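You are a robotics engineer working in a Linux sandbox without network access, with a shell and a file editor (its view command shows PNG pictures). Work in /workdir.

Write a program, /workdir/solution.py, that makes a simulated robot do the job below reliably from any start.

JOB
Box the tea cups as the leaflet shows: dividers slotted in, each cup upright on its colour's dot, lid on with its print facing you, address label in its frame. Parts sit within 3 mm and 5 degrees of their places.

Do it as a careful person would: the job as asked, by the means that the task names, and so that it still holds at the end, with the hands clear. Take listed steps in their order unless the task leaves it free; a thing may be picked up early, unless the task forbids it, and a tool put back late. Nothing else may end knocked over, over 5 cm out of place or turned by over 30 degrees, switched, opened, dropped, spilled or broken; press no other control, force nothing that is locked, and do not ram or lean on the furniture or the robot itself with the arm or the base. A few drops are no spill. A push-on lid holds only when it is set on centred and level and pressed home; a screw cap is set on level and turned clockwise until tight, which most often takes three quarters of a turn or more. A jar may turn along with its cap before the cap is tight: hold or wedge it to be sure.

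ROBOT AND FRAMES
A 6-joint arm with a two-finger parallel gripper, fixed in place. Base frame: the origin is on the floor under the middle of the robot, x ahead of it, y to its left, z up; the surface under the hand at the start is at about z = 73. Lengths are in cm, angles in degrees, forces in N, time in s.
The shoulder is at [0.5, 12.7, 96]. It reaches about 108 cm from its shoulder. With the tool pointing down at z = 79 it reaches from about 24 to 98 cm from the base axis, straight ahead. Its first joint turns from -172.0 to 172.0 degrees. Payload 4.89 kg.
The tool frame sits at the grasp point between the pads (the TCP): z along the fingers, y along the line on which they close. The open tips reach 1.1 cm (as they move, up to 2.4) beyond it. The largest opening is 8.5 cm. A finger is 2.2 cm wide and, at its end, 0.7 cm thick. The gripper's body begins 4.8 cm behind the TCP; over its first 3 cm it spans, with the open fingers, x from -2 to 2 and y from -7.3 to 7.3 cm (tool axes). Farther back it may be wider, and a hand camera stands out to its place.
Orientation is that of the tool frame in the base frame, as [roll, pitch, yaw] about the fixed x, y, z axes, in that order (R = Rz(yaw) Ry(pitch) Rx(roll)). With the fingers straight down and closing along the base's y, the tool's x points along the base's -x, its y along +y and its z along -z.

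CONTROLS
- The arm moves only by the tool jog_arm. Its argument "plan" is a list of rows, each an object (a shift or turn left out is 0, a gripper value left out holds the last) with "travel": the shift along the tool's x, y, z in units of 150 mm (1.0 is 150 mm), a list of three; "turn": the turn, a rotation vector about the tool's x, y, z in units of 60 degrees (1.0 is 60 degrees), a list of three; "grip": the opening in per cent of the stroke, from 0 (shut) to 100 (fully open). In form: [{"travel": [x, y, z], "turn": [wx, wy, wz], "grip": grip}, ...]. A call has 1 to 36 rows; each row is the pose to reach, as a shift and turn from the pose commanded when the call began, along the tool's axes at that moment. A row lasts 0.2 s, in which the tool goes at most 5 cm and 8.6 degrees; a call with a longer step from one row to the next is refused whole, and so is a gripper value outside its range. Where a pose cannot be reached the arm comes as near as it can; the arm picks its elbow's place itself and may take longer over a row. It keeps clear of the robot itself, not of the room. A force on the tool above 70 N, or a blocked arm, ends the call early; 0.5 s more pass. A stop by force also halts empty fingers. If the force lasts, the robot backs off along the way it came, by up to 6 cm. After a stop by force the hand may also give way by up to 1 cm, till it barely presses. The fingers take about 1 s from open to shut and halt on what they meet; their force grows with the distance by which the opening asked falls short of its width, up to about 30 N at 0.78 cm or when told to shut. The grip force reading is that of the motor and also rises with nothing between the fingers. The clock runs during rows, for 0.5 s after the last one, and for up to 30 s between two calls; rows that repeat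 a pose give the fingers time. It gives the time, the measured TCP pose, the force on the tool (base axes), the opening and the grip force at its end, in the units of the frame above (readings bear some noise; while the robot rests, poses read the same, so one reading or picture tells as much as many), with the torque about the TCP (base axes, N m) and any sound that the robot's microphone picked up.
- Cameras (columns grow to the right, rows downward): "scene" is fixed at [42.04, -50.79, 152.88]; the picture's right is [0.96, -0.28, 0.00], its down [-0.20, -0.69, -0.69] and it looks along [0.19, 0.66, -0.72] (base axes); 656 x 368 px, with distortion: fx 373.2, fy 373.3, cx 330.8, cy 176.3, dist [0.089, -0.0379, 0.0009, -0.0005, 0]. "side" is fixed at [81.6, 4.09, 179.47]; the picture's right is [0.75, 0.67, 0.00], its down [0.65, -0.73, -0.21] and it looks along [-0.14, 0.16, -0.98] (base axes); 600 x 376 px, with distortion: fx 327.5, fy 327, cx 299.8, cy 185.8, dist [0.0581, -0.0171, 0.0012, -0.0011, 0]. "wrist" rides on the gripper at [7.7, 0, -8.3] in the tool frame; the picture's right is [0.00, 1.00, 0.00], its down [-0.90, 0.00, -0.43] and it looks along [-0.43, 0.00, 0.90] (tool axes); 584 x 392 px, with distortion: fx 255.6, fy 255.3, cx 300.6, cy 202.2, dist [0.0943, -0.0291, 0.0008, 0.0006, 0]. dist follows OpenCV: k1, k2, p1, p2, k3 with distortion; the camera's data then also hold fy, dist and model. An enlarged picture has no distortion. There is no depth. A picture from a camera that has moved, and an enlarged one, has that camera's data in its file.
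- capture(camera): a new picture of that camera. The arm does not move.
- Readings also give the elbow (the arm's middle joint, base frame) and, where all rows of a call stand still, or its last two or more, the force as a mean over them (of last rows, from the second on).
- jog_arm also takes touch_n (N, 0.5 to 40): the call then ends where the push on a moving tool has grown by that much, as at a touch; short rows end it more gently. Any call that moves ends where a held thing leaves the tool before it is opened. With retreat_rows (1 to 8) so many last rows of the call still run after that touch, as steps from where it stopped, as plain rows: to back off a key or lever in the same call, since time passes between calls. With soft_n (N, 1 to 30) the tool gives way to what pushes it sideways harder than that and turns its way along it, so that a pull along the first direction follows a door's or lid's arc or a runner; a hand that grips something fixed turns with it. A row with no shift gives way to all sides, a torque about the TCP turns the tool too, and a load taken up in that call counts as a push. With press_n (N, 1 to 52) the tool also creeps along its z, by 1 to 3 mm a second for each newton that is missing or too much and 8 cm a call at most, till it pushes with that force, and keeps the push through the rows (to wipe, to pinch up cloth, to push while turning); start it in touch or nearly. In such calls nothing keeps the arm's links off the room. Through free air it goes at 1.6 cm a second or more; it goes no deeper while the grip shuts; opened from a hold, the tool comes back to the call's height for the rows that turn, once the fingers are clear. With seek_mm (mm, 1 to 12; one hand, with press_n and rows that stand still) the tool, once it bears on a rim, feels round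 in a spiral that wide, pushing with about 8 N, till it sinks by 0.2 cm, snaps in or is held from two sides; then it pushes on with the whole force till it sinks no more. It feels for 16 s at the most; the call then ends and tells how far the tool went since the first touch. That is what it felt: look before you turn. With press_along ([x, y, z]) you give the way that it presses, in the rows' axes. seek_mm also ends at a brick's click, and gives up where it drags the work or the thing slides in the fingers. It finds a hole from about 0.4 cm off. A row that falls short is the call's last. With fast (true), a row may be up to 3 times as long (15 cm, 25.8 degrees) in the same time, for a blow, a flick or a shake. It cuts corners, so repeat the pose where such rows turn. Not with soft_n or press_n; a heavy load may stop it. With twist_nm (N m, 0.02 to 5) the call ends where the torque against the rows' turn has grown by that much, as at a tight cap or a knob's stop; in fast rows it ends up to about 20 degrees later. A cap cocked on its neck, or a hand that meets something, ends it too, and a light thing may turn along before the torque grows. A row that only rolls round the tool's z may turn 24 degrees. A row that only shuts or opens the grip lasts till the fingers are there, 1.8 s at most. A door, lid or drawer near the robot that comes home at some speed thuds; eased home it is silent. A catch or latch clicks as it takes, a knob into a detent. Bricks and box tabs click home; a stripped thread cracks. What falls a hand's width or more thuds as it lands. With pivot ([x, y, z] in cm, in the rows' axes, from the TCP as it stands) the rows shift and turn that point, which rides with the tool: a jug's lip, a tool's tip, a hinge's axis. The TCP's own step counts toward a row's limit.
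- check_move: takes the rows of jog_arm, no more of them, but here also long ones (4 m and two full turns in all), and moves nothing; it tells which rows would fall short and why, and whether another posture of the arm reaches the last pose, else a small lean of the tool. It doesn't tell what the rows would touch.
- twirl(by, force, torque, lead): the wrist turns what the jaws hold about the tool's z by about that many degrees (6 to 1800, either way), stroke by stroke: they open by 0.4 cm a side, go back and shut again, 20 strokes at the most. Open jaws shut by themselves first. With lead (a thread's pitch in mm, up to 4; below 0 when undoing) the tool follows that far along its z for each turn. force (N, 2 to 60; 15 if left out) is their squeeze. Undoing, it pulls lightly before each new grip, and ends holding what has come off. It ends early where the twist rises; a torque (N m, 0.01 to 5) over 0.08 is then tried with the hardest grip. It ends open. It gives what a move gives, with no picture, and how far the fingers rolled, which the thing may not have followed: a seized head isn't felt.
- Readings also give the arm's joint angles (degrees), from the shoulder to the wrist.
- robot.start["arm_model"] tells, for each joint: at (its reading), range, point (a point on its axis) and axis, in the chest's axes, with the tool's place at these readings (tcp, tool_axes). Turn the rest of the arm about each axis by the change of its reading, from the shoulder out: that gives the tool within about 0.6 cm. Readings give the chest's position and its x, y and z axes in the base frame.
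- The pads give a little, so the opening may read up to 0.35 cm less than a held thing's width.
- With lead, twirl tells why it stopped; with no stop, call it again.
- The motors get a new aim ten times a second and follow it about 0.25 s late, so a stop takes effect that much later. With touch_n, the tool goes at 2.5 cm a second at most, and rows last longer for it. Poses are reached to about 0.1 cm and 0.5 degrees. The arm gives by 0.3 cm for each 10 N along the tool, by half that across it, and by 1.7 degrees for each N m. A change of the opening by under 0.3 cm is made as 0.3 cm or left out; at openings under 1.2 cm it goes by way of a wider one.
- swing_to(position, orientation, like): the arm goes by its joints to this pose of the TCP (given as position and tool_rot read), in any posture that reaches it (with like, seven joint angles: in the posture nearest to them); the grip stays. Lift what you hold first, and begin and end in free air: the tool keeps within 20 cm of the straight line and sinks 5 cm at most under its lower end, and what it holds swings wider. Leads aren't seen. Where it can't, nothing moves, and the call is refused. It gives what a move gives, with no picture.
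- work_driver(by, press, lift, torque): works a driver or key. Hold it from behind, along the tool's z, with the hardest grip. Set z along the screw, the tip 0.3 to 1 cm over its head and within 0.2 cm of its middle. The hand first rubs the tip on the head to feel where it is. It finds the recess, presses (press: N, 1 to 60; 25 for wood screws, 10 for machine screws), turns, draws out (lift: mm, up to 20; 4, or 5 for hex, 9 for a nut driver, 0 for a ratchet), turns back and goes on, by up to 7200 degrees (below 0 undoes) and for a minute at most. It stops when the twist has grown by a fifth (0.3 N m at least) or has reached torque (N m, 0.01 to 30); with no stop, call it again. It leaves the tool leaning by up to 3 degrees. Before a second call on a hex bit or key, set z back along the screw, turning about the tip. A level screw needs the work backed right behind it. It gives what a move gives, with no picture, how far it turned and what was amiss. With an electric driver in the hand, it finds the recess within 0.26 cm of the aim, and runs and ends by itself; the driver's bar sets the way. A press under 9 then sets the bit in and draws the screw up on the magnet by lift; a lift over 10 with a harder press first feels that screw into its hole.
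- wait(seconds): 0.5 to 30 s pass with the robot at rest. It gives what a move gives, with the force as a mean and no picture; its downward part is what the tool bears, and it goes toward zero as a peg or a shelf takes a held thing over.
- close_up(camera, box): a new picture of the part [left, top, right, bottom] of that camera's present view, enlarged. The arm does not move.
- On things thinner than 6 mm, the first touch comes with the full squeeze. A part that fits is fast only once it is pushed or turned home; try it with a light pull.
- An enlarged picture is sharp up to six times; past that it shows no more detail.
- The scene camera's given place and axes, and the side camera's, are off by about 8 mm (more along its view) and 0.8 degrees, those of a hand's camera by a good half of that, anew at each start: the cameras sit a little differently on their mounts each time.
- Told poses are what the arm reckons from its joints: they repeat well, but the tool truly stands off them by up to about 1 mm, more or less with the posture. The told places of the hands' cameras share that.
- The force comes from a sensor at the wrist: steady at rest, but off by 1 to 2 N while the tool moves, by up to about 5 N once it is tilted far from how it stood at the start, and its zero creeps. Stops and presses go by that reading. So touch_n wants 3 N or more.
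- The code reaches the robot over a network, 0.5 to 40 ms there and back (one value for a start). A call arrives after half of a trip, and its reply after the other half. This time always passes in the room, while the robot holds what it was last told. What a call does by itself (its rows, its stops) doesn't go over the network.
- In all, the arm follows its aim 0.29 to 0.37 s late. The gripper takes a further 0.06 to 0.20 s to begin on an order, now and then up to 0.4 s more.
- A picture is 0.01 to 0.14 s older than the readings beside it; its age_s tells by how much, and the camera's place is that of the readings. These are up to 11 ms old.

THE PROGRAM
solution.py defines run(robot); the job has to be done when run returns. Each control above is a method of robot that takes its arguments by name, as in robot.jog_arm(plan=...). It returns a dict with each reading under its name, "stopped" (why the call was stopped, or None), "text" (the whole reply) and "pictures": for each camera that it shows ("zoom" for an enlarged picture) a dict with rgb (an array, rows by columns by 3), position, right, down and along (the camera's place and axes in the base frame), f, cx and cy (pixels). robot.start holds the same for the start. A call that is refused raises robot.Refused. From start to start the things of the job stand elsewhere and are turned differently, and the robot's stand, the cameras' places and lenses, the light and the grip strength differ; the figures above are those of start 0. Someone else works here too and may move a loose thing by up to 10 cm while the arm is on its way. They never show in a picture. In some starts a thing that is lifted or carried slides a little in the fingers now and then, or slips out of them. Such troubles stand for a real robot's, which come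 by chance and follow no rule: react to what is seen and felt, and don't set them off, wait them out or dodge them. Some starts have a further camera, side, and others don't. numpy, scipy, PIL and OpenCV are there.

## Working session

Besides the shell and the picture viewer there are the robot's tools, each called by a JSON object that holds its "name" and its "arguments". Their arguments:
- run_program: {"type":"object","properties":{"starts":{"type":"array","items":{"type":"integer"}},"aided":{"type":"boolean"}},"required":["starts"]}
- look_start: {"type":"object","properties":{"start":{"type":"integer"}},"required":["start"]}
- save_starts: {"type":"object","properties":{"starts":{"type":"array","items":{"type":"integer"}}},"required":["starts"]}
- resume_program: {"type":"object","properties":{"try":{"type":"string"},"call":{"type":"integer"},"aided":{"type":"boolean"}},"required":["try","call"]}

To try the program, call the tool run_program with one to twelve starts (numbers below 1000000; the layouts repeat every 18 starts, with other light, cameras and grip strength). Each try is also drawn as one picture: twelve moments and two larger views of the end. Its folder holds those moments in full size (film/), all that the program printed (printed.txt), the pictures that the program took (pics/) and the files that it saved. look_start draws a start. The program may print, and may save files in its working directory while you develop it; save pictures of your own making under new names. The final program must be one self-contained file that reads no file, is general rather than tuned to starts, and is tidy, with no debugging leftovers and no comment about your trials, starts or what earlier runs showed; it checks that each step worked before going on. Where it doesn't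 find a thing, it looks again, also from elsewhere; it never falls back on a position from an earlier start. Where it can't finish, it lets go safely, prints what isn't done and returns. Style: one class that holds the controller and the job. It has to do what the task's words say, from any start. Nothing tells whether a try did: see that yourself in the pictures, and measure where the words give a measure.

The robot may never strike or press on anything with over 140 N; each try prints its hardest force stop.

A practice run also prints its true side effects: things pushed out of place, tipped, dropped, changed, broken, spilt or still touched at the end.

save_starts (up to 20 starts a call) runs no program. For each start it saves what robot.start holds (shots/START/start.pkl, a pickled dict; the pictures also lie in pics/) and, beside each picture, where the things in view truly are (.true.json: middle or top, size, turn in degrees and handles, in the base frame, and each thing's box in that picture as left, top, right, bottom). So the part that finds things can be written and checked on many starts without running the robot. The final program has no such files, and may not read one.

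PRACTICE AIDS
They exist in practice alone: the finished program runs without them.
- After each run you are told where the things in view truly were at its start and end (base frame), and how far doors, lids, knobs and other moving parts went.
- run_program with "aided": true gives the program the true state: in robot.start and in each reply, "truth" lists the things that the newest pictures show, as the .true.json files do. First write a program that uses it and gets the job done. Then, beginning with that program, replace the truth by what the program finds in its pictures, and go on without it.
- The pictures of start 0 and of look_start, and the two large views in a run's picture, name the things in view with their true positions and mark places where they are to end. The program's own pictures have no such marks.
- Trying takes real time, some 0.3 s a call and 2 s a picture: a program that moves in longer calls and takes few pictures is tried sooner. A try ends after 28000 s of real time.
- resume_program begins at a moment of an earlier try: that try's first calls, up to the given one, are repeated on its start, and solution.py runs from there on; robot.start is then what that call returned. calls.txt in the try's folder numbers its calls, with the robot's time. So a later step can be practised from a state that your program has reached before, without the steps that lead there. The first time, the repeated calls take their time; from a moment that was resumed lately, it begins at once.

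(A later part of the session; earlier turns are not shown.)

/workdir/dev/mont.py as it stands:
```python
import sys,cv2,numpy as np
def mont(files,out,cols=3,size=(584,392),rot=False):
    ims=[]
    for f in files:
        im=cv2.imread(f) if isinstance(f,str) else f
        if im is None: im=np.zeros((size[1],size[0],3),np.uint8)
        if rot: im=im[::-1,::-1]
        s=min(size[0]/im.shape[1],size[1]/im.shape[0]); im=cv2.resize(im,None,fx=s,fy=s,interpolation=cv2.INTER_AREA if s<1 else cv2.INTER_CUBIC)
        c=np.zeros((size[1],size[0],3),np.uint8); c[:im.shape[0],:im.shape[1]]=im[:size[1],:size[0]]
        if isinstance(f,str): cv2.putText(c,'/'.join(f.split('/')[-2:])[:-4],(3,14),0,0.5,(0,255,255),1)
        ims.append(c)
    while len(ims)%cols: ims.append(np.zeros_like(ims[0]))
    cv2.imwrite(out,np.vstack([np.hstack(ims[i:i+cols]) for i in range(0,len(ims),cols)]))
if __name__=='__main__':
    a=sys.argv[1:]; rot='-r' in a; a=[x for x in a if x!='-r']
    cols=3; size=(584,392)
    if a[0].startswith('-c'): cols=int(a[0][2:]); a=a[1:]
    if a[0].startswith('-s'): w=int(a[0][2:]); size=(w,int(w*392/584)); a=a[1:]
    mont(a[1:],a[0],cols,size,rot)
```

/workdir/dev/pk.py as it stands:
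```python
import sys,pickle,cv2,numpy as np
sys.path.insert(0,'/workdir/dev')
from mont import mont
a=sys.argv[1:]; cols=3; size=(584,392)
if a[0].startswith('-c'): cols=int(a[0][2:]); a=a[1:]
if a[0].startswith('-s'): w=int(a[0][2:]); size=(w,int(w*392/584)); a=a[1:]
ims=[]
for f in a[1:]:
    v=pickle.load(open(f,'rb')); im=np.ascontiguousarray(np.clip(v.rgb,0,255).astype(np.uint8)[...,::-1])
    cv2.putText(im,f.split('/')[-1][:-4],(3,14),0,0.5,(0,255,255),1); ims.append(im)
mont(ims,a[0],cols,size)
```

{"name": "run_program", "arguments": {"starts": [18,19,20,21,22,23,24,25,26,27,28,29]}}

```text
start 18: the program ran to its end; ended at 896 s after 444 calls; force stops 0; side effects: none; picture: runs/033_start18/film.png
truly, at the start (base frame, cm): long divider middle [55.0, 18.0, 75.5], turned -90.0 degrees; short divider middle [67.5, -12.0, 75.5], turned -90.0 degrees; short divider middle [72.0, -12.0, 75.5], turned -90.0 degrees; short divider middle [76.5, -12.0, 75.5], turned -90.0 degrees; short divider middle [81.0, -12.0, 75.5], turned -90.0 degrees; blue tea cup middle [61.6, 8.8, 76.1], turned 17.0 degrees; green tea cup middle [62.6, 32.5, 76.1], turned -168.0 degrees; yellow tea cup middle [60.2, 24.6, 76.1], turned 45.0 degrees; red tea cup middle [54.4, 36.4, 76.1], turned -79.0 degrees; white tea cup middle [67.7, 50.1, 76.1], turned 64.0 degrees; yellow tea cup middle [71.0, 30.6, 76.1], turned 104.0 degrees; red tea cup middle [48.1, 27.6, 76.1], turned -131.0 degrees; white tea cup middle [88.9, 45.8, 76.1], turned -142.0 degrees; blue tea cup middle [59.2, 45.9, 76.1], turned 154.0 degrees; green tea cup middle [80.8, 34.0, 76.1], turned -167.0 degrees; gift box lid middle [55.2, -13.0, 77.8], turned -84.0 degrees
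truly, at the end (base frame, cm): long divider middle [72.6, 12.1, 76.2], turned -90.0 degrees; short divider middle [72.6, 4.7, 76.2], turned 0.0 degrees; short divider middle [72.6, 14.5, 76.2], turned 0.0 degrees; short divider middle [72.6, 19.4, 76.2], turned 0.0 degrees; short divider middle [72.5, 9.7, 76.2], turned 0.0 degrees; blue tea cup middle [70.1, 21.9, 77.3], turned -163.0 degrees; green tea cup middle [74.9, 2.3, 77.3], turned -168.0 degrees; yellow tea cup middle [74.9, 21.8, 77.3], turned 45.0 degrees; red tea cup middle [70.1, 7.2, 77.3], turned -79.0 degrees; white tea cup middle [75.0, 12.1, 77.3], turned 63.0 degrees; yellow tea cup middle [70.1, 12.1, 77.3], turned 119.0 degrees; red tea cup middle [74.9, 17.0, 77.3], turned -131.0 degrees; white tea cup middle [70.1, 2.3, 77.3], turned -142.0 degrees; blue tea cup middle [75.0, 7.2, 77.3], turned 155.0 degrees; green tea cup middle [70.1, 17.0, 77.3], turned -167.0 degrees; gift box lid middle [72.6, 12.1, 79.0], turned -90.0 degrees
!! put_cup #149 a blue cup slipped out of the fingers
!! not home cup_is_home #153
!! take_cup #212 a blue cup is not where it was seen
!! not home cup_is_home #216
Done: the cups are boxed, the lid is on and the label is in its frame.

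start 19: the program ran to its end; ended at 749 s after 362 calls; force stops 0; side effects: none; picture: runs/033_start19/film.png
truly, at the start (base frame, cm): long divider middle [65.0, 33.0, 75.5], turned -90.0 degrees; short divider middle [77.5, 3.0, 75.5], turned -90.0 degrees; short divider middle [82.0, 3.0, 75.5], turned -90.0 degrees; short divider middle [86.5, 3.0, 75.5], turned -90.0 degrees; short divider middle [91.0, 3.0, 75.5], turned -90.0 degrees; blue tea cup middle [59.8, 47.8, 76.1], turned 136.0 degrees; green tea cup middle [70.4, 43.4, 76.1], turned -87.0 degrees; yellow tea cup middle [81.2, 53.4, 76.1], turned -91.0 degrees; red tea cup middle [60.2, 26.0, 76.1], turned 37.0 degrees; white tea cup middle [71.4, 31.1, 76.1], turned 123.0 degrees; yellow tea cup middle [86.9, 60.9, 76.1], turned -111.0 degrees; red tea cup middle [74.5, 50.6, 76.1], turned -94.0 degrees; white tea cup middle [59.7, 59.3, 76.1], turned -3.0 degrees; blue tea cup middle [87.4, 50.6, 76.1], turned 92.0 degrees; green tea cup middle [79.7, 60.1, 76.1], turned -164.0 degrees; gift box lid middle [65.4, 1.2, 77.8], turned -87.0 degrees
truly, at the end (base frame, cm): long divider middle [82.5, 27.0, 76.2], turned -90.0 degrees; short divider middle [82.5, 29.5, 76.2], turned -180.0 degrees; short divider middle [82.6, 24.6, 76.2], turned -180.0 degrees; short divider middle [82.6, 19.7, 76.2], turned 180.0 degrees; short divider middle [82.5, 34.4, 76.2], turned -180.0 degrees; blue tea cup middle [85.0, 22.2, 77.3], turned 137.0 degrees; green tea cup middle [85.0, 17.3, 77.3], turned -87.0 degrees; yellow tea cup middle [85.0, 36.9, 77.3], turned -90.0 degrees; red tea cup middle [84.9, 32.0, 77.3], turned 36.0 degrees; white tea cup middle [84.9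, 27.1, 77.3], turned 108.0 degrees; yellow tea cup middle [80.1, 27.0, 77.3], turned -112.0 degrees; red tea cup middle [80.1, 22.1, 77.3], turned -94.0 degrees; white tea cup middle [80.1, 17.2, 77.3], turned -4.0 degrees; blue tea cup middle [80.1, 36.8, 77.3], turned 92.0 degrees; green tea cup middle [80.0, 31.9, 77.3], turned -164.0 degrees; gift box lid middle [82.6, 27.0, 79.0], turned -90.0 degrees
Done: the cups are boxed, the lid is on and the label is in its frame.

start 20: the program ran to its end; ended at 1099 s after 649 calls; force stops 0; side effects: none; picture: runs/033_start20/film.png
truly, at the start (base frame, cm): long divider middle [55.0, -22.0, 75.5], turned -90.0 degrees; short divider middle [67.5, -52.0, 75.5], turned -90.0 degrees; short divider middle [72.0, -52.0, 75.5], turned -90.0 degrees; short divider middle [76.5, -52.0, 75.5], turned -90.0 degrees; short divider middle [81.0, -52.0, 75.5], turned -90.0 degrees; blue tea cup middle [50.1, -8.4, 76.1], turned -44.0 degrees; green tea cup middle [50.2, -18.2, 76.1], turned -105.0 degrees; yellow tea cup middle [53.7, 6.2, 76.1], turned 135.0 degrees; red tea cup middle [62.6, -23.3, 76.1], turned -176.0 degrees; white tea cup middle [77.3, 0.4, 76.1], turned -9.0 degrees; yellow tea cup middle [80.1, -9.8, 76.1], turned -166.0 degrees; red tea cup middle [66.3, 6.7, 76.1], turned 167.0 degrees; white tea cup middle [90.2, 1.2, 76.1], turned -26.0 degrees; blue tea cup middle [73.0, -6.6, 76.1], turned -89.0 degrees; green tea cup middle [61.2, -30.8, 76.1], turned -73.0 degrees; gift box lid middle [57.1, -56.4, 77.8], turned -97.0 degrees
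truly, at the end (base frame, cm): long divider middle [72.6, -28.0, 76.2], turned -90.0 degrees; short divider middle [72.6, -35.3, 76.2], turned 0.0 degrees; short divider middle [72.6, -30.4, 76.2], turned 0.0 degrees; short divider middle [72.6, -25.5, 76.2], turned 0.0 degrees; short divider middle [80.9, -52.6, 75.5], turned -90.0 degrees; blue tea cup middle [50.1, -8.4, 76.1], turned -44.0 degrees; green tea cup middle [50.2, -18.2, 76.1], turned -105.0 degrees; yellow tea cup middle [53.7, 6.2, 76.1], turned 135.0 degrees; red tea cup middle [62.6, -23.3, 76.1], turned -176.0 degrees; white tea cup middle [77.3, 0.4, 76.1], turned -9.0 degrees; yellow tea cup middle [80.1, -9.8, 76.1], turned -166.0 degrees; red tea cup middle [66.3, 6.7, 76.1], turned 167.0 degrees; white tea cup middle [90.2, 1.2, 76.1], turned -26.0 degrees; blue tea cup middle [73.0, -6.6, 76.1], turned -89.0 degrees; green tea cup middle [61.2, -30.8, 76.1], turned -73.0 degrees; gift box lid middle [57.1, -56.4, 77.8], turned -97.0 degrees
!! slide_in #186 a divider does not go into its place
!! not home divider_is_home #197
!! slide_in #295 a divider does not go into its place
!! not home divider_is_home #306
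!! slide_in #408 a divider does not go into its place
!! not home divider_is_home #419
!! slide_in #517 a divider does not go into its place
!! not home divider_is_home #528
!! slide_in #637 a divider does not go into its place
!! not home divider_is_home #648
Stopped: a divider does not go into its place. Not done: short divider 4, cup 1 (green), cup 2 (blue), cup 3 (white), cup 4 (red), cup 5 (yellow), cup 6 (white), cup 7 (red), cup 8 (yellow), cup 9 (green), cup 10 (blue), the lid, the label.

start 21: the program ran to its end; ended at 788 s after 372 calls; force stops 0; side effects: none; picture: runs/033_start21/film.png
truly, at the start (base frame, cm): long divider middle [60.0, 18.0, 75.5], turned -90.0 degrees; short divider middle [72.5, -12.0, 75.5], turned -90.0 degrees; short divider middle [77.0, -12.0, 75.5], turned -90.0 degrees; short divider middle [81.5, -12.0, 75.5], turned -90.0 degrees; short divider middle [86.0, -12.0, 75.5], turned -90.0 degrees; blue tea cup middle [94.0, 44.1, 76.1], turned -80.0 degrees; green tea cup middle [65.4, 25.8, 76.1], turned 25.0 degrees; yellow tea cup middle [77.5, 48.1, 76.1], turned -178.0 degrees; red tea cup middle [68.2, 40.3, 76.1], turned 116.0 degrees; white tea cup middle [76.5, 31.2, 76.1], turned 130.0 degrees; yellow tea cup middle [67.7, 32.8, 76.1], turned -14.0 degrees; red tea cup middle [55.0, 32.8, 76.1], turned -106.0 degrees; white tea cup middle [60.7, 47.3, 76.1], turned -159.0 degrees; blue tea cup middle [66.9, 18.1, 76.1], turned 75.0 degrees; green tea cup middle [57.6, 39.5, 76.1], turned -15.0 degrees; gift box lid middle [61.7, -16.3, 77.8], turned -90.0 degrees
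truly, at the end (base frame, cm): long divider middle [77.5, 12.0, 76.2], turned -90.0 degrees; short divider middle [77.5, 14.5, 76.2], turned 0.0 degrees; short divider middle [77.5, 19.4, 76.2], turned 0.0 degrees; short divider middle [77.6, 4.7, 76.2], turned 0.0 degrees; short divider middle [77.5, 9.5, 76.2], turned 0.0 degrees; blue tea cup middle [75.0, 21.9, 77.3], turned -80.0 degrees; green tea cup middle [80.0, 2.2, 77.3], turned 26.0 degrees; yellow tea cup middle [75.1, 12.0, 77.3], turned 178.0 degrees; red tea cup middle [75.0, 7.1, 77.3], turned 116.0 degrees; white tea cup middle [75.0, 2.3, 77.3], turned 130.0 degrees; yellow tea cup middle [80.0, 21.8, 77.3], turned -13.0 degrees; red tea cup middle [80.0, 16.9, 77.3], turned -101.0 degrees; white tea cup middle [79.9, 12.0, 77.3], turned -154.0 degrees; blue tea cup middle [79.9, 7.2, 77.3], turned 50.0 degrees; green tea cup middle [75.1, 17.0, 77.3], turned -14.0 degrees; gift box lid middle [77.6, 12.1, 79.0], turned -90.0 degrees
!! not home cup_is_home #181
Done: the cups are boxed, the lid is on and the label is in its frame.

start 22: the program ran to its end; ended at 941 s after 509 calls; force stops 0; side effects: none; picture: runs/033_start22/film.png
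truly, at the start (base frame, cm): long divider middle [65.0, 23.0, 75.5], turned -90.0 degrees; short divider middle [77.5, -7.0, 75.5], turned -90.0 degrees; short divider middle [82.0, -7.0, 75.5], turned -90.0 degrees; short divider middle [86.5, -7.0, 75.5], turned -90.0 degrees; short divider middle [91.0, -7.0, 75.5], turned -90.0 degrees; blue tea cup middle [56.6, 40.1, 76.1], turned -115.0 degrees; green tea cup middle [56.5, 31.5, 76.1], turned -55.0 degrees; yellow tea cup middle [66.0, 53.4, 76.1], turned -13.0 degrees; red tea cup middle [58.9, 20.1, 76.1], turned -171.0 degrees; white tea cup middle [84.4, 49.0, 76.1], turned 82.0 degrees; yellow tea cup middle [96.8, 40.0, 76.1], turned 89.0 degrees; red tea cup middle [70.6, 44.5, 76.1], turned 44.0 degrees; white tea cup middle [71.3, 25.1, 76.1], turned -164.0 degrees; blue tea cup middle [77.7, 37.7, 76.1], turned 83.0 degrees; green tea cup middle [63.9, 47.3, 76.1], turned -87.0 degrees; gift box lid middle [65.8, -12.0, 77.8], turned 105.0 degrees
truly, at the end (base frame, cm): long divider middle [82.5, 17.1, 76.2], turned -90.0 degrees; short divider middle [82.6, 14.6, 76.2], turned 0.0 degrees; short divider middle [82.5, 24.4, 76.2], turned 0.0 degrees; short divider middle [82.5, 9.7, 76.2], turned 0.0 degrees; short divider middle [82.5, 19.5, 76.2], turned 0.0 degrees; blue tea cup middle [84.9, 12.1, 77.3], turned -116.0 degrees; green tea cup middle [84.9, 7.3, 77.3], turned -55.0 degrees; yellow tea cup middle [84.9, 26.8, 77.3], turned -14.0 degrees; red tea cup middle [85.0, 21.9, 77.3], turned -165.0 degrees; white tea cup middle [80.0, 7.3, 77.3], turned 81.0 degrees; yellow tea cup middle [80.1, 17.0, 77.3], turned 89.0 degrees; red tea cup middle [80.1, 12.1, 77.3], turned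 44.0 degrees; white tea cup middle [84.9, 17.1, 77.3], turned -178.0 degrees; blue tea cup middle [80.1, 26.8, 77.3], turned 83.0 degrees; green tea cup middle [80.1, 22.0, 77.3], turned -87.0 degrees; gift box lid middle [82.6, 17.0, 79.0], turned -90.0 degrees
!! slide_in #199 a divider does not go into its place
!! not home divider_is_home #209
Done: the cups are boxed, the lid is on and the label is in its frame.

start 23: the program ran to its end; ended at 788 s after 393 calls; force stops 0; side effects: none; picture: runs/033_start23/film.png
truly, at the start (base frame, cm): long divider middle [50.0, 33.0, 75.5], turned -90.0 degrees; short divider middle [62.5, 3.0, 75.5], turned -90.0 degrees; short divider middle [67.0, 3.0, 75.5], turned -90.0 degrees; short divider middle [71.5, 3.0, 75.5], turned -90.0 degrees; short divider middle [76.0, 3.0, 75.5], turned -90.0 degrees; blue tea cup middle [44.8, 23.6, 76.1], turned 101.0 degrees; green tea cup middle [44.7, 45.2, 76.1], turned -65.0 degrees; yellow tea cup middle [41.8, 32.2, 76.1], turned 103.0 degrees; red tea cup middle [62.5, 55.1, 76.1], turned -151.0 degrees; white tea cup middle [71.0, 46.5, 76.1], turned 59.0 degrees; yellow tea cup middle [55.9, 24.5, 76.1], turned -129.0 degrees; red tea cup middle [59.5, 64.0, 76.1], turned -18.0 degrees; white tea cup middle [56.6, 39.0, 76.1], turned -47.0 degrees; blue tea cup middle [90.7, 52.5, 76.1], turned -51.0 degrees; green tea cup middle [54.8, 49.3, 76.1], turned -18.0 degrees; gift box lid middle [48.9, 0.7, 77.8], turned -91.0 degrees
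truly, at the end (base frame, cm): long divider middle [67.5, 27.0, 76.2], turned -90.0 degrees; short divider middle [67.4, 29.5, 76.2], turned 180.0 degrees; short divider middle [67.4, 24.6, 76.2], turned 180.0 degrees; short divider middle [67.4, 34.3, 76.2], turned 180.0 degrees; short divider middle [67.5, 19.6, 76.2], turned 180.0 degrees; blue tea cup middle [69.9, 22.2, 77.3], turned 101.0 degrees; green tea cup middle [70.0, 17.3, 77.3], turned -65.0 degrees; yellow tea cup middle [70.0, 36.8, 77.3], turned 103.0 degrees; red tea cup middle [69.9, 31.9, 77.3], turned -152.0 degrees; white tea cup middle [65.0, 17.3, 77.3], turned 58.0 degrees; yellow tea cup middle [65.0, 27.1, 77.3], turned -134.0 degrees; red tea cup middle [65.0, 22.2, 77.3], turned -17.0 degrees; white tea cup middle [69.8, 26.9, 77.3], turned -67.0 degrees; blue tea cup middle [90.7, 52.5, 76.1], turned -51.0 degrees; green tea cup middle [65.0, 31.9, 77.3], turned -17.0 degrees; gift box lid middle [48.9, 0.7, 77.8], turned -91.0 degrees
!! take_cup #146 a white cup is not where it was seen
!! not home cup_is_home #150
!! take_cup #264 a blue cup is not where it was seen
!! not home cup_is_home #268
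!! take_cup #288 a blue cup is not where it was seen
!! not home cup_is_home #292
!! take_cup #326 a blue cup is not where it was seen
!! not home cup_is_home #330
!! take_cup #350 a blue cup is not where it was seen
!! not home cup_is_home #354
!! take_cup #388 a blue cup is not where it was seen
!! not home cup_is_home #392
Stopped: a blue cup is not where it was seen. Not done: cup 10 (blue), the lid, the label.

start 24: the program ran to its end; ended at 1515 s after 730 calls; force stops 0; side effects: none; picture: runs/033_start24/film.png
truly, at the start (base frame, cm): long divider middle [50.0, 18.0, 75.5], turned -90.0 degrees; short divider middle [62.5, -12.0, 75.5], turned -90.0 degrees; short divider middle [67.0, -12.0, 75.5], turned -90.0 degrees; short divider middle [71.5, -12.0, 75.5], turned -90.0 degrees; short divider middle [76.0, -12.0, 75.5], turned -90.0 degrees; blue tea cup middle [88.8, 37.0, 76.1], turned 34.0 degrees; green tea cup middle [79.5, 34.0, 76.1], turned 60.0 degrees; yellow tea cup middle [57.2, 29.2, 76.1], turned -167.0 degrees; red tea cup middle [67.9, 31.5, 76.1], turned 149.0 degrees; white tea cup middle [53.4, 37.4, 76.1], turned 140.0 degrees; yellow tea cup middle [81.3, 42.6, 76.1], turned 86.0 degrees; red tea cup middle [56.8, 10.6, 76.1], turned 171.0 degrees; white tea cup middle [70.9, 39.9, 76.1], turned 54.0 degrees; blue tea cup middle [63.0, 40.2, 76.1], turned 91.0 degrees; green tea cup middle [74.5, 48.2, 76.1], turned -154.0 degrees; gift box lid middle [52.2, -14.2, 77.8], turned -85.0 degrees
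truly, at the end (base frame, cm): long divider middle [67.5, 12.0, 76.2], turned -90.0 degrees; short divider middle [67.5, 9.6, 76.2], turned 0.0 degrees; short divider middle [67.5, 4.7, 76.2], turned -1.0 degrees; short divider middle [67.4, 19.4, 76.2], turned 0.0 degrees; short divider middle [67.4, 14.5, 76.2], turned 0.0 degrees; blue tea cup middle [69.9, 7.3, 77.3], turned 38.0 degrees; green tea cup middle [69.9, 2.3, 77.3], turned 55.0 degrees; yellow tea cup middle [69.9, 21.8, 77.3], turned 158.0 degrees; red tea cup middle [65.0, 7.2, 77.3], turned 146.0 degrees; white tea cup middle [69.9, 12.1, 77.3], turned 140.0 degrees; yellow tea cup middle [65.0, 12.1, 77.3], turned 85.0 degrees; red tea cup middle [69.9, 17.1, 77.3], turned 146.0 degrees; white tea cup middle [65.1, 2.3, 77.3], turned 54.0 degrees; blue tea cup middle [65.0, 21.9, 77.3], turned 116.0 degrees; green tea cup middle [65.1, 17.0, 77.3], turned -153.0 degrees; gift box lid middle [67.5, 12.1, 79.0], turned -90.0 degrees
!! put_cup #166 a blue cup slipped out of the fingers
!! not home cup_is_home #170
!! not home label_is_home #507
!! not home label_is_home #630
!! take_label #666 a move ended early: stopped in row 3: the held thing left the tool; the commanded pose is now the measured one
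!! not home label_is_home #669
!! take_label #691 a move ended early: stopped in row 3: the held thing left the tool; the commanded pose is now the measured one
!! not home label_is_home #694
!! take_label #726 the label was not found
!! not home label_is_home #729
Stopped: the label was not found. Not done: the label.

start 25: the program ran to its end; ended at 713 s after 326 calls; force stops 0; side effects: none; picture: runs/033_start25/film.png
truly, at the start (base frame, cm): long divider middle [55.0, 28.0, 75.5], turned -90.0 degrees; short divider middle [67.5, -2.0, 75.5], turned -90.0 degrees; short divider middle [72.0, -2.0, 75.5], turned -90.0 degrees; short divider middle [76.5, -2.0, 75.5], turned -90.0 degrees; short divider middle [81.0, -2.0, 75.5], turned -90.0 degrees; blue tea cup middle [82.2, 56.8, 76.1], turned 22.0 degrees; green tea cup middle [60.6, 35.5, 76.1], turned 102.0 degrees; yellow tea cup middle [61.7, 43.3, 76.1], turned 162.0 degrees; red tea cup middle [55.0, 55.6, 76.1], turned 135.0 degrees; white tea cup middle [69.4, 42.0, 76.1], turned -147.0 degrees; yellow tea cup middle [76.9, 42.0, 76.1], turned 113.0 degrees; red tea cup middle [63.7, 52.0, 76.1], turned -65.0 degrees; white tea cup middle [72.9, 50.2, 76.1], turned 74.0 degrees; blue tea cup middle [73.7, 57.9, 76.1], turned -132.0 degrees; green tea cup middle [60.8, 24.9, 76.1], turned 120.0 degrees; gift box lid middle [56.9, -4.0, 77.8], turned 87.0 degrees
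truly, at the end (base frame, cm): long divider middle [72.5, 22.0, 76.2], turned -90.0 degrees; short divider middle [72.5, 24.4, 76.2], turned 0.0 degrees; short divider middle [72.5, 14.6, 76.2], turned 0.0 degrees; short divider middle [72.6, 29.3, 76.2], turned 0.0 degrees; short divider middle [72.6, 19.5, 76.2], turned 0.0 degrees; blue tea cup middle [70.0, 31.8, 77.3], turned 22.0 degrees; green tea cup middle [70.0, 26.9, 77.3], turned 102.0 degrees; yellow tea cup middle [74.9, 31.8, 77.3], turned 162.0 degrees; red tea cup middle [74.9, 26.9, 77.3], turned 135.0 degrees; white tea cup middle [74.9, 22.0, 77.3], turned -147.0 degrees; yellow tea cup middle [70.0, 22.0, 77.3], turned 112.0 degrees; red tea cup middle [70.0, 17.1, 77.3], turned -65.0 degrees; white tea cup middle [70.1, 12.2, 77.3], turned 74.0 degrees; blue tea cup middle [74.9, 17.1, 77.3], turned -132.0 degrees; green tea cup middle [74.9, 12.2, 77.3], turned 115.0 degrees; gift box lid middle [72.6, 22.1, 79.0], turned -90.0 degrees
Done: the cups are boxed, the lid is on and the label is in its frame.

start 26: the program ran to its end; ended at 772 s after 374 calls; force stops 0; side effects: none; picture: runs/033_start26/film.png
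truly, at the start (base frame, cm): long divider middle [70.0, 13.0, 75.5], turned -90.0 degrees; short divider middle [82.5, -17.0, 75.5], turned -90.0 degrees; short divider middle [87.0, -17.0, 75.5], turned -90.0 degrees; short divider middle [91.5, -17.0, 75.5], turned -90.0 degrees; short divider middle [96.0, -17.0, 75.5], turned -90.0 degrees; blue tea cup middle [85.4, 33.8, 76.1], turned 24.0 degrees; green tea cup middle [65.7, 5.8, 76.1], turned -103.0 degrees; yellow tea cup middle [65.6, 14.8, 76.1], turned 118.0 degrees; red tea cup middle [79.1, 25.9, 76.1], turned 165.0 degrees; white tea cup middle [86.4, 25.3, 76.1], turned -60.0 degrees; yellow tea cup middle [93.6, 41.5, 76.1], turned -62.0 degrees; red tea cup middle [62.7, 26.4, 76.1], turned 30.0 degrees; white tea cup middle [69.6, 43.2, 76.1], turned 160.0 degrees; blue tea cup middle [77.2, 11.3, 76.1], turned 107.0 degrees; green tea cup middle [77.8, 36.5, 76.1], turned 42.0 degrees; gift box lid middle [69.5, -15.5, 77.8], turned 98.0 degrees
truly, at the end (base frame, cm): long divider middle [87.6, 7.0, 76.2], turned -90.0 degrees; short divider middle [87.6, 9.5, 76.2], turned 0.0 degrees; short divider middle [87.6, 4.5, 76.2], turned 0.0 degrees; short divider middle [87.6, -0.3, 76.2], turned 0.0 degrees; short divider middle [87.6, 14.4, 76.2], turned 0.0 degrees; blue tea cup middle [85.0, 16.8, 77.3], turned 25.0 degrees; green tea cup middle [90.0, -2.7, 77.3], turned -103.0 degrees; yellow tea cup middle [89.9, 16.9, 77.3], turned 118.0 degrees; red tea cup middle [85.0, 2.1, 77.3], turned 165.0 degrees; white tea cup middle [85.0, -2.8, 77.3], turned -46.0 degrees; yellow tea cup middle [85.1, 7.0, 77.3], turned -63.0 degrees; red tea cup middle [89.9, 11.8, 77.3], turned 29.0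 degrees; white tea cup middle [89.9, 7.0, 77.3], turned 161.0 degrees; blue tea cup middle [89.9, 2.2, 77.3], turned 78.0 degrees; green tea cup middle [85.0, 12.0, 77.3], turned 42.0 degrees; gift box lid middle [87.5, 7.1, 79.0], turned -90.0 degrees
Done: the cups are boxed, the lid is on and the label is in its frame.

start 27: the program ran to its end; ended at 946 s after 510 calls; force stops 0; side effects: none; picture: runs/033_start27/film.png
truly, at the start (base frame, cm): long divider middle [55.0, 23.0, 75.5], turned -90.0 degrees; short divider middle [67.5, -7.0, 75.5], turned -90.0 degrees; short divider middle [72.0, -7.0, 75.5], turned -90.0 degrees; short divider middle [76.5, -7.0, 75.5], turned -90.0 degrees; short divider middle [81.0, -7.0, 75.5], turned -90.0 degrees; blue tea cup middle [60.3, 38.1, 76.1], turned -29.0 degrees; green tea cup middle [70.0, 45.4, 76.1], turned -101.0 degrees; yellow tea cup middle [50.2, 51.5, 76.1], turned -130.0 degrees; red tea cup middle [48.7, 42.9, 76.1], turned 105.0 degrees; white tea cup middle [78.1, 48.8, 76.1], turned 99.0 degrees; yellow tea cup middle [78.4, 39.1, 76.1], turned 132.0 degrees; red tea cup middle [64.3, 55.9, 76.1], turned 40.0 degrees; white tea cup middle [94.4, 47.0, 76.1], turned 145.0 degrees; blue tea cup middle [61.7, 29.0, 76.1], turned -38.0 degrees; green tea cup middle [62.8, 47.1, 76.1], turned 101.0 degrees; gift box lid middle [56.1, -6.4, 77.8], turned -94.0 degrees
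truly, at the end (base frame, cm): long divider middle [72.6, 17.0, 76.2], turned -90.0 degrees; short divider middle [72.6, 9.7, 76.2], turned 0.0 degrees; short divider middle [72.6, 14.5, 76.2], turned 0.0 degrees; short divider middle [72.6, 19.5, 76.2], turned 0.0 degrees; short divider middle [72.6, 24.4, 76.2], turned 0.0 degrees; blue tea cup middle [70.0, 26.9, 77.3], turned -29.0 degrees; green tea cup middle [70.0, 22.0, 77.3], turned -101.0 degrees; yellow tea cup middle [74.9, 26.9, 77.3], turned -131.0 degrees; red tea cup middle [74.9, 22.0, 77.3], turned 105.0 degrees; white tea cup middle [75.0, 17.0, 77.3], turned 100.0 degrees; yellow tea cup middle [70.1, 17.1, 77.3], turned 133.0 degrees; red tea cup middle [70.0, 12.2, 77.3], turned 40.0 degrees; white tea cup middle [70.2, 7.3, 77.3], turned 145.0 degrees; blue tea cup middle [75.0, 12.2, 77.3], turned -58.0 degrees; green tea cup middle [75.0, 7.3, 77.3], turned 100.0 degrees; gift box lid middle [72.5, 17.1, 79.0], turned -90.0 degrees
!! slide_in #147 a divider does not go into its place
!! not home divider_is_home #157
Done: the cups are boxed, the lid is on and the label is in its frame.

start 28: the program ran to its end; ended at 1691 s after 779 calls; force stops 0; side effects: none; picture: runs/033_start28/film.png
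truly, at the start (base frame, cm): long divider middle [65.0, 23.0, 75.5], turned -90.0 degrees; short divider middle [77.5, -7.0, 75.5], turned -90.0 degrees; short divider middle [82.0, -7.0, 75.5], turned -90.0 degrees; short divider middle [86.5, -7.0, 75.5], turned -90.0 degrees; short divider middle [91.0, -7.0, 75.5], turned -90.0 degrees; blue tea cup middle [75.0, 36.6, 76.1], turned 3.0 degrees; green tea cup middle [78.9, 51.7, 76.1], turned -76.0 degrees; yellow tea cup middle [89.8, 54.7, 76.1], turned -44.0 degrees; red tea cup middle [71.8, 43.2, 76.1], turned 30.0 degrees; white tea cup middle [93.4, 35.5, 76.1], turned -35.0 degrees; yellow tea cup middle [94.9, 28.7, 76.1], turned -84.0 degrees; red tea cup middle [70.1, 22.6, 76.1], turned 65.0 degrees; white tea cup middle [68.6, 52.4, 76.1], turned 38.0 degrees; blue tea cup middle [98.5, 48.9, 76.1], turned 117.0 degrees; green tea cup middle [59.4, 32.4, 76.1], turned 119.0 degrees; gift box lid middle [65.2, -8.3, 77.8], turned -93.0 degrees
truly, at the end (base frame, cm): long divider middle [82.5, 17.0, 76.2], turned -90.0 degrees; short divider middle [82.5, 24.4, 76.2], turned 0.0 degrees; short divider middle [82.6, 19.4, 76.2], turned 0.0 degrees; short divider middle [82.5, 14.5, 76.2], turned 0.0 degrees; short divider middle [82.5, 9.6, 76.2], turned 0.0 degrees; blue tea cup middle [84.9, 12.1, 77.3], turned 2.0 degrees; green tea cup middle [80.1, 21.9, 77.3], turned -77.0 degrees; yellow tea cup middle [80.0, 17.1, 77.3], turned -44.0 degrees; red tea cup middle [80.0, 12.2, 77.3], turned 29.0 degrees; white tea cup middle [80.0, 7.2, 77.3], turned -35.0 degrees; yellow tea cup middle [84.9, 26.9, 77.3], turned -83.0 degrees; red tea cup middle [84.9, 22.0, 77.3], turned 65.0 degrees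; white tea cup middle [85.0, 17.0, 77.3], turned 42.0 degrees; blue tea cup middle [80.0, 26.9, 77.3], turned 117.0 degrees; green tea cup middle [85.0, 7.2, 77.3], turned 119.0 degrees; gift box lid middle [82.6, 16.9, 79.0], turned -90.0 degrees
!! take_cup #146 a white cup is not where it was seen
!! not home cup_is_home #150
!! not home label_is_home #460
!! not home label_is_home #583
!! take_label #619 a move ended early: the arm fell short
!! not home label_is_home #622
!! not home label_is_home #745
!! take_label #775 the label was not found
!! not home label_is_home #778
Stopped: the label was not found. Not done: the label.

start 29: the program ran to its end; ended at 760 s after 355 calls; force stops 0; side effects: none; picture: runs/033_start29/film.png
truly, at the start (base frame, cm): long divider middle [60.0, 23.0, 75.5], turned -90.0 degrees; short divider middle [72.5, -7.0, 75.5], turned -90.0 degrees; short divider middle [77.0, -7.0, 75.5], turned -90.0 degrees; short divider middle [81.5, -7.0, 75.5], turned -90.0 degrees; short divider middle [86.0, -7.0, 75.5], turned -90.0 degrees; blue tea cup middle [64.9, 7.8, 76.1], turned -27.0 degrees; green tea cup middle [83.6, 46.3, 76.1], turned 2.0 degrees; yellow tea cup middle [67.8, 35.2, 76.1], turned 77.0 degrees; red tea cup middle [55.5, 47.1, 76.1], turned 136.0 degrees; white tea cup middle [76.1, 45.2, 76.1], turned -57.0 degrees; yellow tea cup middle [66.3, 16.4, 76.1], turned -81.0 degrees; red tea cup middle [53.8, 35.2, 76.1], turned 107.0 degrees; white tea cup middle [78.0, 37.4, 76.1], turned -6.0 degrees; blue tea cup middle [97.4, 41.1, 76.1], turned -98.0 degrees; green tea cup middle [65.1, 24.2, 76.1], turned 112.0 degrees; gift box lid middle [60.7, -10.8, 77.8], turned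 -94.0 degrees
truly, at the end (base frame, cm): long divider middle [77.5, 17.0, 76.2], turned -90.0 degrees; short divider middle [77.5, 24.4, 76.2], turned 0.0 degrees; short divider middle [77.5, 19.5, 76.2], turned 0.0 degrees; short divider middle [77.5, 9.7, 76.2], turned 0.0 degrees; short divider middle [77.5, 14.5, 76.2], turned 0.0 degrees; blue tea cup middle [79.9, 12.1, 77.3], turned -37.0 degrees; green tea cup middle [75.0, 22.0, 77.3], turned 2.0 degrees; yellow tea cup middle [75.0, 17.1, 77.3], turned 77.0 degrees; red tea cup middle [75.1, 12.1, 77.3], turned 135.0 degrees; white tea cup middle [75.0, 7.2, 77.3], turned -57.0 degrees; yellow tea cup middle [79.9, 26.8, 77.3], turned -96.0 degrees; red tea cup middle [79.9, 21.9, 77.3], turned 108.0 degrees; white tea cup middle [79.9, 17.0, 77.3], turned -7.0 degrees; blue tea cup middle [74.9, 26.9, 77.3], turned -98.0 degrees; green tea cup middle [79.9, 7.2, 77.3], turned 122.0 degrees; gift box lid middle [77.5, 17.1, 79.0], turned -90.0 degrees
!! take_cup #115 a green cup is not where it was seen
!! not home cup_is_home #119
Done: the cups are boxed, the lid is on and the label is in its frame.
```

```bash
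cd /workdir && for s in 24 28; do echo == $s; awk '/> stick_label/{c++} c==1' runs/033_start$s/log.txt | grep -v 'fit_label\|^> label_miss\|^  look' | cut -c1-150 | head -30; done; ls runs/033_start24/v*label*.pkl | head -30 | xargs -n1 basename | tr '\n' ' '
```

```text
== 24
> stick_label #400
> take_label #400
    #401 t 766.6 16  [74.89, -23.19, 83.18] [179.8, -19.8, -179.9] F [0.0, -0.2, 1.1] M [0.02, -0.05, 0.04] o 8.53 0.1 
  = fit_level {place=[71.03, -23.06, 76.64] yaw=0.08 share=1.00}
    #403 t 772.0 22  [65.59, -23.04, 81.58] [-134.9, -0.2, -90.1] F [-0.1, -0.4, -1.9] M [0.04, -0.17, 0.08] o 5.32 0.1 
    #404 t 773.8 6  [67.74, -23.01, 79.52] [-134.9, -0.2, -90.1] F [-1.1, -0.3, -1.6] M [0.02, -0.23, 0.05] o 5.32 0.0 
    #405 t 775.8 3  [67.74, -23.05, 79.52] [-135.1, -0.2, -90.1] F [-0.99, -0.38, -1.93] M [0.05, -0.25, 0.08] o 0.0 24.1 
    #406 t 777.9 7  [67.7, -23.03, 84.53] [-135.1, -0.2, -90.1] F [-0.1, -0.2, -2.6] M [0.01, -0.24, 0.03] o 0.0 23.9 
> lay_label 4 #406
    #407 t 782.3 19  [67.45, 4.05, 89.35] [-151.8, 0.2, -180.0] F [-1.2, -0.4, -1.5] M [-0.06, -0.11, 0.11] o 0.0 23.9 
    #408 t 785.9 15  [67.44, 6.69, 84.94] [-151.8, 0.2, -180.0] F [-1.6, 0.1, -0.9] M [-0.08, -0.16, 0.14] o 0.0 23.9 
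  = fit_level {place=[67.51, 3.79, 81.09] yaw=-90.00 share=0.94}
  = fit_level {place=[67.0, 3.25, 81.09] yaw=-90.04 share=1.00}
< label_miss [[-0.51, -0.54, 0.0] -0.04]
    #410 t 789.6 15  [67.42, 4.1, 88.82] [-151.8, 0.2, -180.0] F [-0.9, -0.3, -1.1] M [-0.04, -0.07, 0.08] o 0.0 23.8 
    #411 t 793.2 15  [67.95, 7.11, 84.92] [-151.8, 0.2, -180.0] F [-1.4, -0.8, -0.8] M [0.03, -0.14, 0.13] o 0.0 24.0 
  = fit_level {place=[67.52, 3.77, 81.09] yaw=-89.98 share=0.86}
  = fit_level {place=[67.02, 3.22, 81.09] yaw=-90.11 share=1.00}
< label_miss [[-0.5, -0.55, 0.0] -0.13]
    #413 t 796.9 15  [67.92, 4.57, 88.83] [-152.1, -0.2, 180.0] F [-0.6, -0.6, -1.6] M [-0.04, -0.02, 0.05] o 0.0 24.1 
    #414 t 800.5 15  [68.39, 7.65, 84.82] [-152.1, -0.2, 180.0] F [-1.2, -0.9, -0.8] M [0.05, -0.12, 0.12] o 0.0 23.5 
  = fit_level {place=[67.52, 3.81, 81.09] yaw=-89.99 share=1.00}
  = fit_level {place=[67.01, 3.25, 81.09] yaw=-90.09 share=1.00}
< label_miss [[-0.51, -0.56, 0.0] -0.10]
    #416 t 804.2 15  [68.46, 5.07, 88.85] [-152.1, -0.2, 180.0] F [-1.0, 0.3, -1.0] M [-0.11, -0.08, 0.08] o 0.0 23.9 
    #417 t 807.9 15  [68.8, 8.16, 84.83] [-151.8, 0.2, -179.5] F [-1.0, -0.9, -1.1] M [0.03, -0.09, 0.1] o 0.0 24.1 
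  = fit_level {place=[67.53, 3.79, 81.09] yaw=-90.09 share=1.00}
  = fit_level {place=[67.02, 3.23, 81.09] yaw=-90.12 share=0.80}
< label_miss [[-0.51, -0.57, 0.0] -0.03]
    #419 t 811.5 15  [68.85, 5.54, 88.82] [-151.8, 0.2, -179.5] F [-0.9, -0.2, -1.2] M [-0.06, -0.06, 0.07] o 0.0 24.1 
== 28
> stick_label #353
> take_label #353
    #354 t 727.6 15  [87.95, -17.98, 83.49] [179.8, -15.0, -180.0] F [-0.7, -0.4, 0.3] M [0.01, -0.13, -0.04] o 8.48 0.1 
  = fit_level {place=[86.02, -18.19, 76.65] yaw=0.04 share=1.00}
    #356 t 732.9 22  [80.52, -18.16, 81.61] [-135.3, 0.0, -90.1] F [1.4, 1.0, 1.3] M [-0.09, 0.18, -0.12] o 5.27 0.0 
    #357 t 734.7 6  [82.63, -18.19, 79.54] [-135.4, 0.0, -90.1] F [1.2, 1.4, 0.7] M [-0.13, 0.11, -0.15] o 5.27 0.2 
    #358 t 736.5 3  [82.61, -18.18, 79.45] [-135.3, -0.1, -90.1] F [1.17, 1.59, 1.02] M [-0.14, 0.22, -0.17] o 0.0 18.5 
    #359 t 738.5 7  [82.69, -18.21, 84.51] [-135.3, -0.1, -90.1] F [1.4, 0.9, 0.0] M [-0.08, 0.04, -0.12] o 0.0 17.7 
> lay_label 4 #359
    #360 t 742.9 19  [82.49, 8.99, 89.43] [-151.9, 0.2, 179.9] F [-1.1, 0.7, -0.7] M [-0.17, -0.19, 0.05] o 0.0 17.7 
    #361 t 746.5 15  [82.54, 11.57, 84.85] [-151.9, 0.2, 179.9] F [-1.2, 0.7, -0.2] M [-0.16, -0.2, 0.05] o 0.0 17.5 
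  = fit_level {place=[82.59, 8.55, 81.1] yaw=-89.93 share=0.93}
  = fit_level {place=[82.09, 8.04, 81.1] yaw=-90.07 share=1.00}
< label_miss [[-0.49, -0.51, 0.0] -0.14]
    #363 t 750.1 15  [82.5, 8.94, 88.86] [-152.0, 0.2, 179.9] F [-1.2, 1.1, -1.0] M [-0.26, -0.19, 0.04] o 0.0 17.7 
    #364 t 753.8 15  [82.87, 12.01, 84.84] [-151.9, 0.2, 179.9] F [-0.8, 0.7, -0.4] M [-0.15, -0.15, 0.04] o 0.0 18.1 
  = fit_level {place=[82.61, 8.54, 81.1] yaw=-89.92 share=0.89}
  = fit_level {place=[82.11, 8.03, 81.1] yaw=-89.93 share=1.00}
< label_miss [[-0.49, -0.51, 0.0] -0.01]
    #366 t 757.4 15  [82.95, 9.42, 88.77] [-151.9, 0.2, 179.9] F [-1.2, 1.0, -0.9] M [-0.22, -0.21, 0.06] o 0.0 17.8 
    #367 t 761.0 15  [83.42, 12.49, 84.93] [-151.9, 0.2, 179.9] F [-0.6, 0.6, -0.3] M [-0.13, -0.12, 0.01] o 0.0 18.2 
  = fit_level {place=[82.58, 8.54, 81.1] yaw=-89.96 share=0.96}
  = fit_level {place=[82.09, 8.02, 81.1] yaw=-89.97 share=1.00}
< label_miss [[-0.49, -0.52, 0.0] -0.02]
    #369 t 764.7 15  [83.38, 9.86, 88.82] [-152.1, -0.3, -179.6] F [-1.1, 0.9, -1.4] M [-0.25, -0.19, 0.05] o 0.0 17.8 
    #370 t 768.3 15  [83.8, 12.95, 84.91] [-152.1, -0.3, -179.6] F [-0.8, 0.7, -0.2] M [-0.15, -0.17, 0.04] o 0.0 18.0 
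  = fit_level {place=[82.59, 8.58, 81.1] yaw=-89.99 share=1.00}
  = fit_level {place=[82.1, 8.05, 81.1] yaw=-90.11 share=0.94}
< label_miss [[-0.49, -0.53, 0.0] -0.12]
    #372 t 771.9 15  [83.84, 10.34, 88.78] [-151.9, 0.2, -180.0] F [-1.0, 1.0, 0.0] M [-0.17, -0.18, 0.02] o 0.0 17.4 
v402_take_label.pkl v409_lay_label.pkl v412_lay_label.pkl v415_lay_label.pkl v418_lay_label.pkl v421_lay_label.pkl v424_lay_label.pkl v427_lay_label.pkl v430_lay_label.pkl v438_label_on_lid.pkl v442_lay_label.pkl v445_lay_label.pkl v448_lay_label.pkl v451_lay_label.pkl v454_lay_label.pkl v457_lay_label.pkl v460_lay_label.pkl v463_lay_label.pkl v471_label_on_lid.pkl v475_lay_label.pkl v478_lay_label.pkl v481_lay_label.pkl v484_lay_label.pkl v487_lay_label.pkl v490_lay_label.pkl v493_lay_label.pkl v496_lay_label.pkl v504_label_on_lid.pkl v507_label_on_lid.pkl v525_take_label.pkl 
```

```bash
cd /workdir && python3 dev/pk.py -c3 -s560 v/m.png runs/033_start24/v40[29]_*.pkl runs/033_start24/v438_*.pkl runs/033_start28/v355_*.pkl runs/033_start28/v362_*.pkl runs/033_start28/v391_*.pkl;  for s in 18 19 21 22 25 26 27 29 24 28; do echo $s $(awk '/> stick_label/{c++} c==1' runs/033_start$s/log.txt | grep -A1 -m1 '> lay_label' >/dev/null; awk '/> take_label/{c++} c==1' runs/033_start$s/log.txt | grep '    #' | sed -n 5p | sed 's/.* o //') $(grep '< label_miss' runs/033_start$s/log.txt | head -7 | sed 's/< label_miss//; s/, 0.0\]//' | tr -d '[]' | tr '\n' '|'); done
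```

```text
18 0.04 22.5 -0.19, -0.02 0.15| 0.06, -0.03 -0.56| 0.02, -0.03 -0.28| 0.0, -0.03 -0.36| 0.01, -0.03 -0.33|
19 0.03 34.2 -0.01, 0.11 0.23| -0.0, 0.07 0.30| -0.01, 0.07 0.31| 0.0, 0.07 0.18|
21 0.04 16.5 -0.15, 0.09 0.14| -0.01, -0.05 0.18| -0.0, -0.03 0.13| -0.0, -0.03 0.20| -0.01, -0.03 0.24|
22 0.03 31.5 -0.11, 0.06 -0.27| 0.11, -0.08 -1.00| -0.14, -0.02 1.37| 0.05, 0.05 0.41| 0.04, 0.05 0.23| 0.06, 0.05 0.26| 0.04, 0.04 0.18|
25 0.04 23.3 -0.06, 0.46 -0.32| 0.08, -0.06 -0.39| 0.01, -0.07 0.29| 0.0, -0.06 0.25| 0.01, -0.06 0.34|
26 0.03 27.4 0.05, 0.08 -0.77| -0.13, 0.1 -0.11| 0.02, -0.13 -0.19| -0.04, -0.06 0.10| -0.04, -0.04 -0.54| -0.03, -0.03 -0.61| -0.04, -0.04 -0.58|
27 0.04 23.2 -0.08, 0.13 -0.03| 0.02, -0.1 -0.02| 0.02, -0.13 -0.07| 0.02, -0.13 -0.14| 0.02, -0.13 -0.13|
29 0.04 27.3 -0.12, 0.14 0.04| -0.01, -0.1 0.01| -0.0, -0.19 0.05| 0.0, -0.13 -0.07| -0.01, -0.18 -0.10|
24 0.0 23.9 -0.51, -0.54 -0.04| -0.5, -0.55 -0.13| -0.51, -0.56 -0.10| -0.51, -0.57 -0.03| -0.51, -0.59 -0.01| -0.51, -0.58 -0.19| -0.51, -0.55 -0.18|
28 0.0 17.7 -0.49, -0.51 -0.14| -0.49, -0.51 -0.01| -0.49, -0.52 -0.02| -0.49, -0.53 -0.12| -0.49, -0.54 -0.08| -0.5, -0.53 -0.10| -0.49, -0.53 -0.28|
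```

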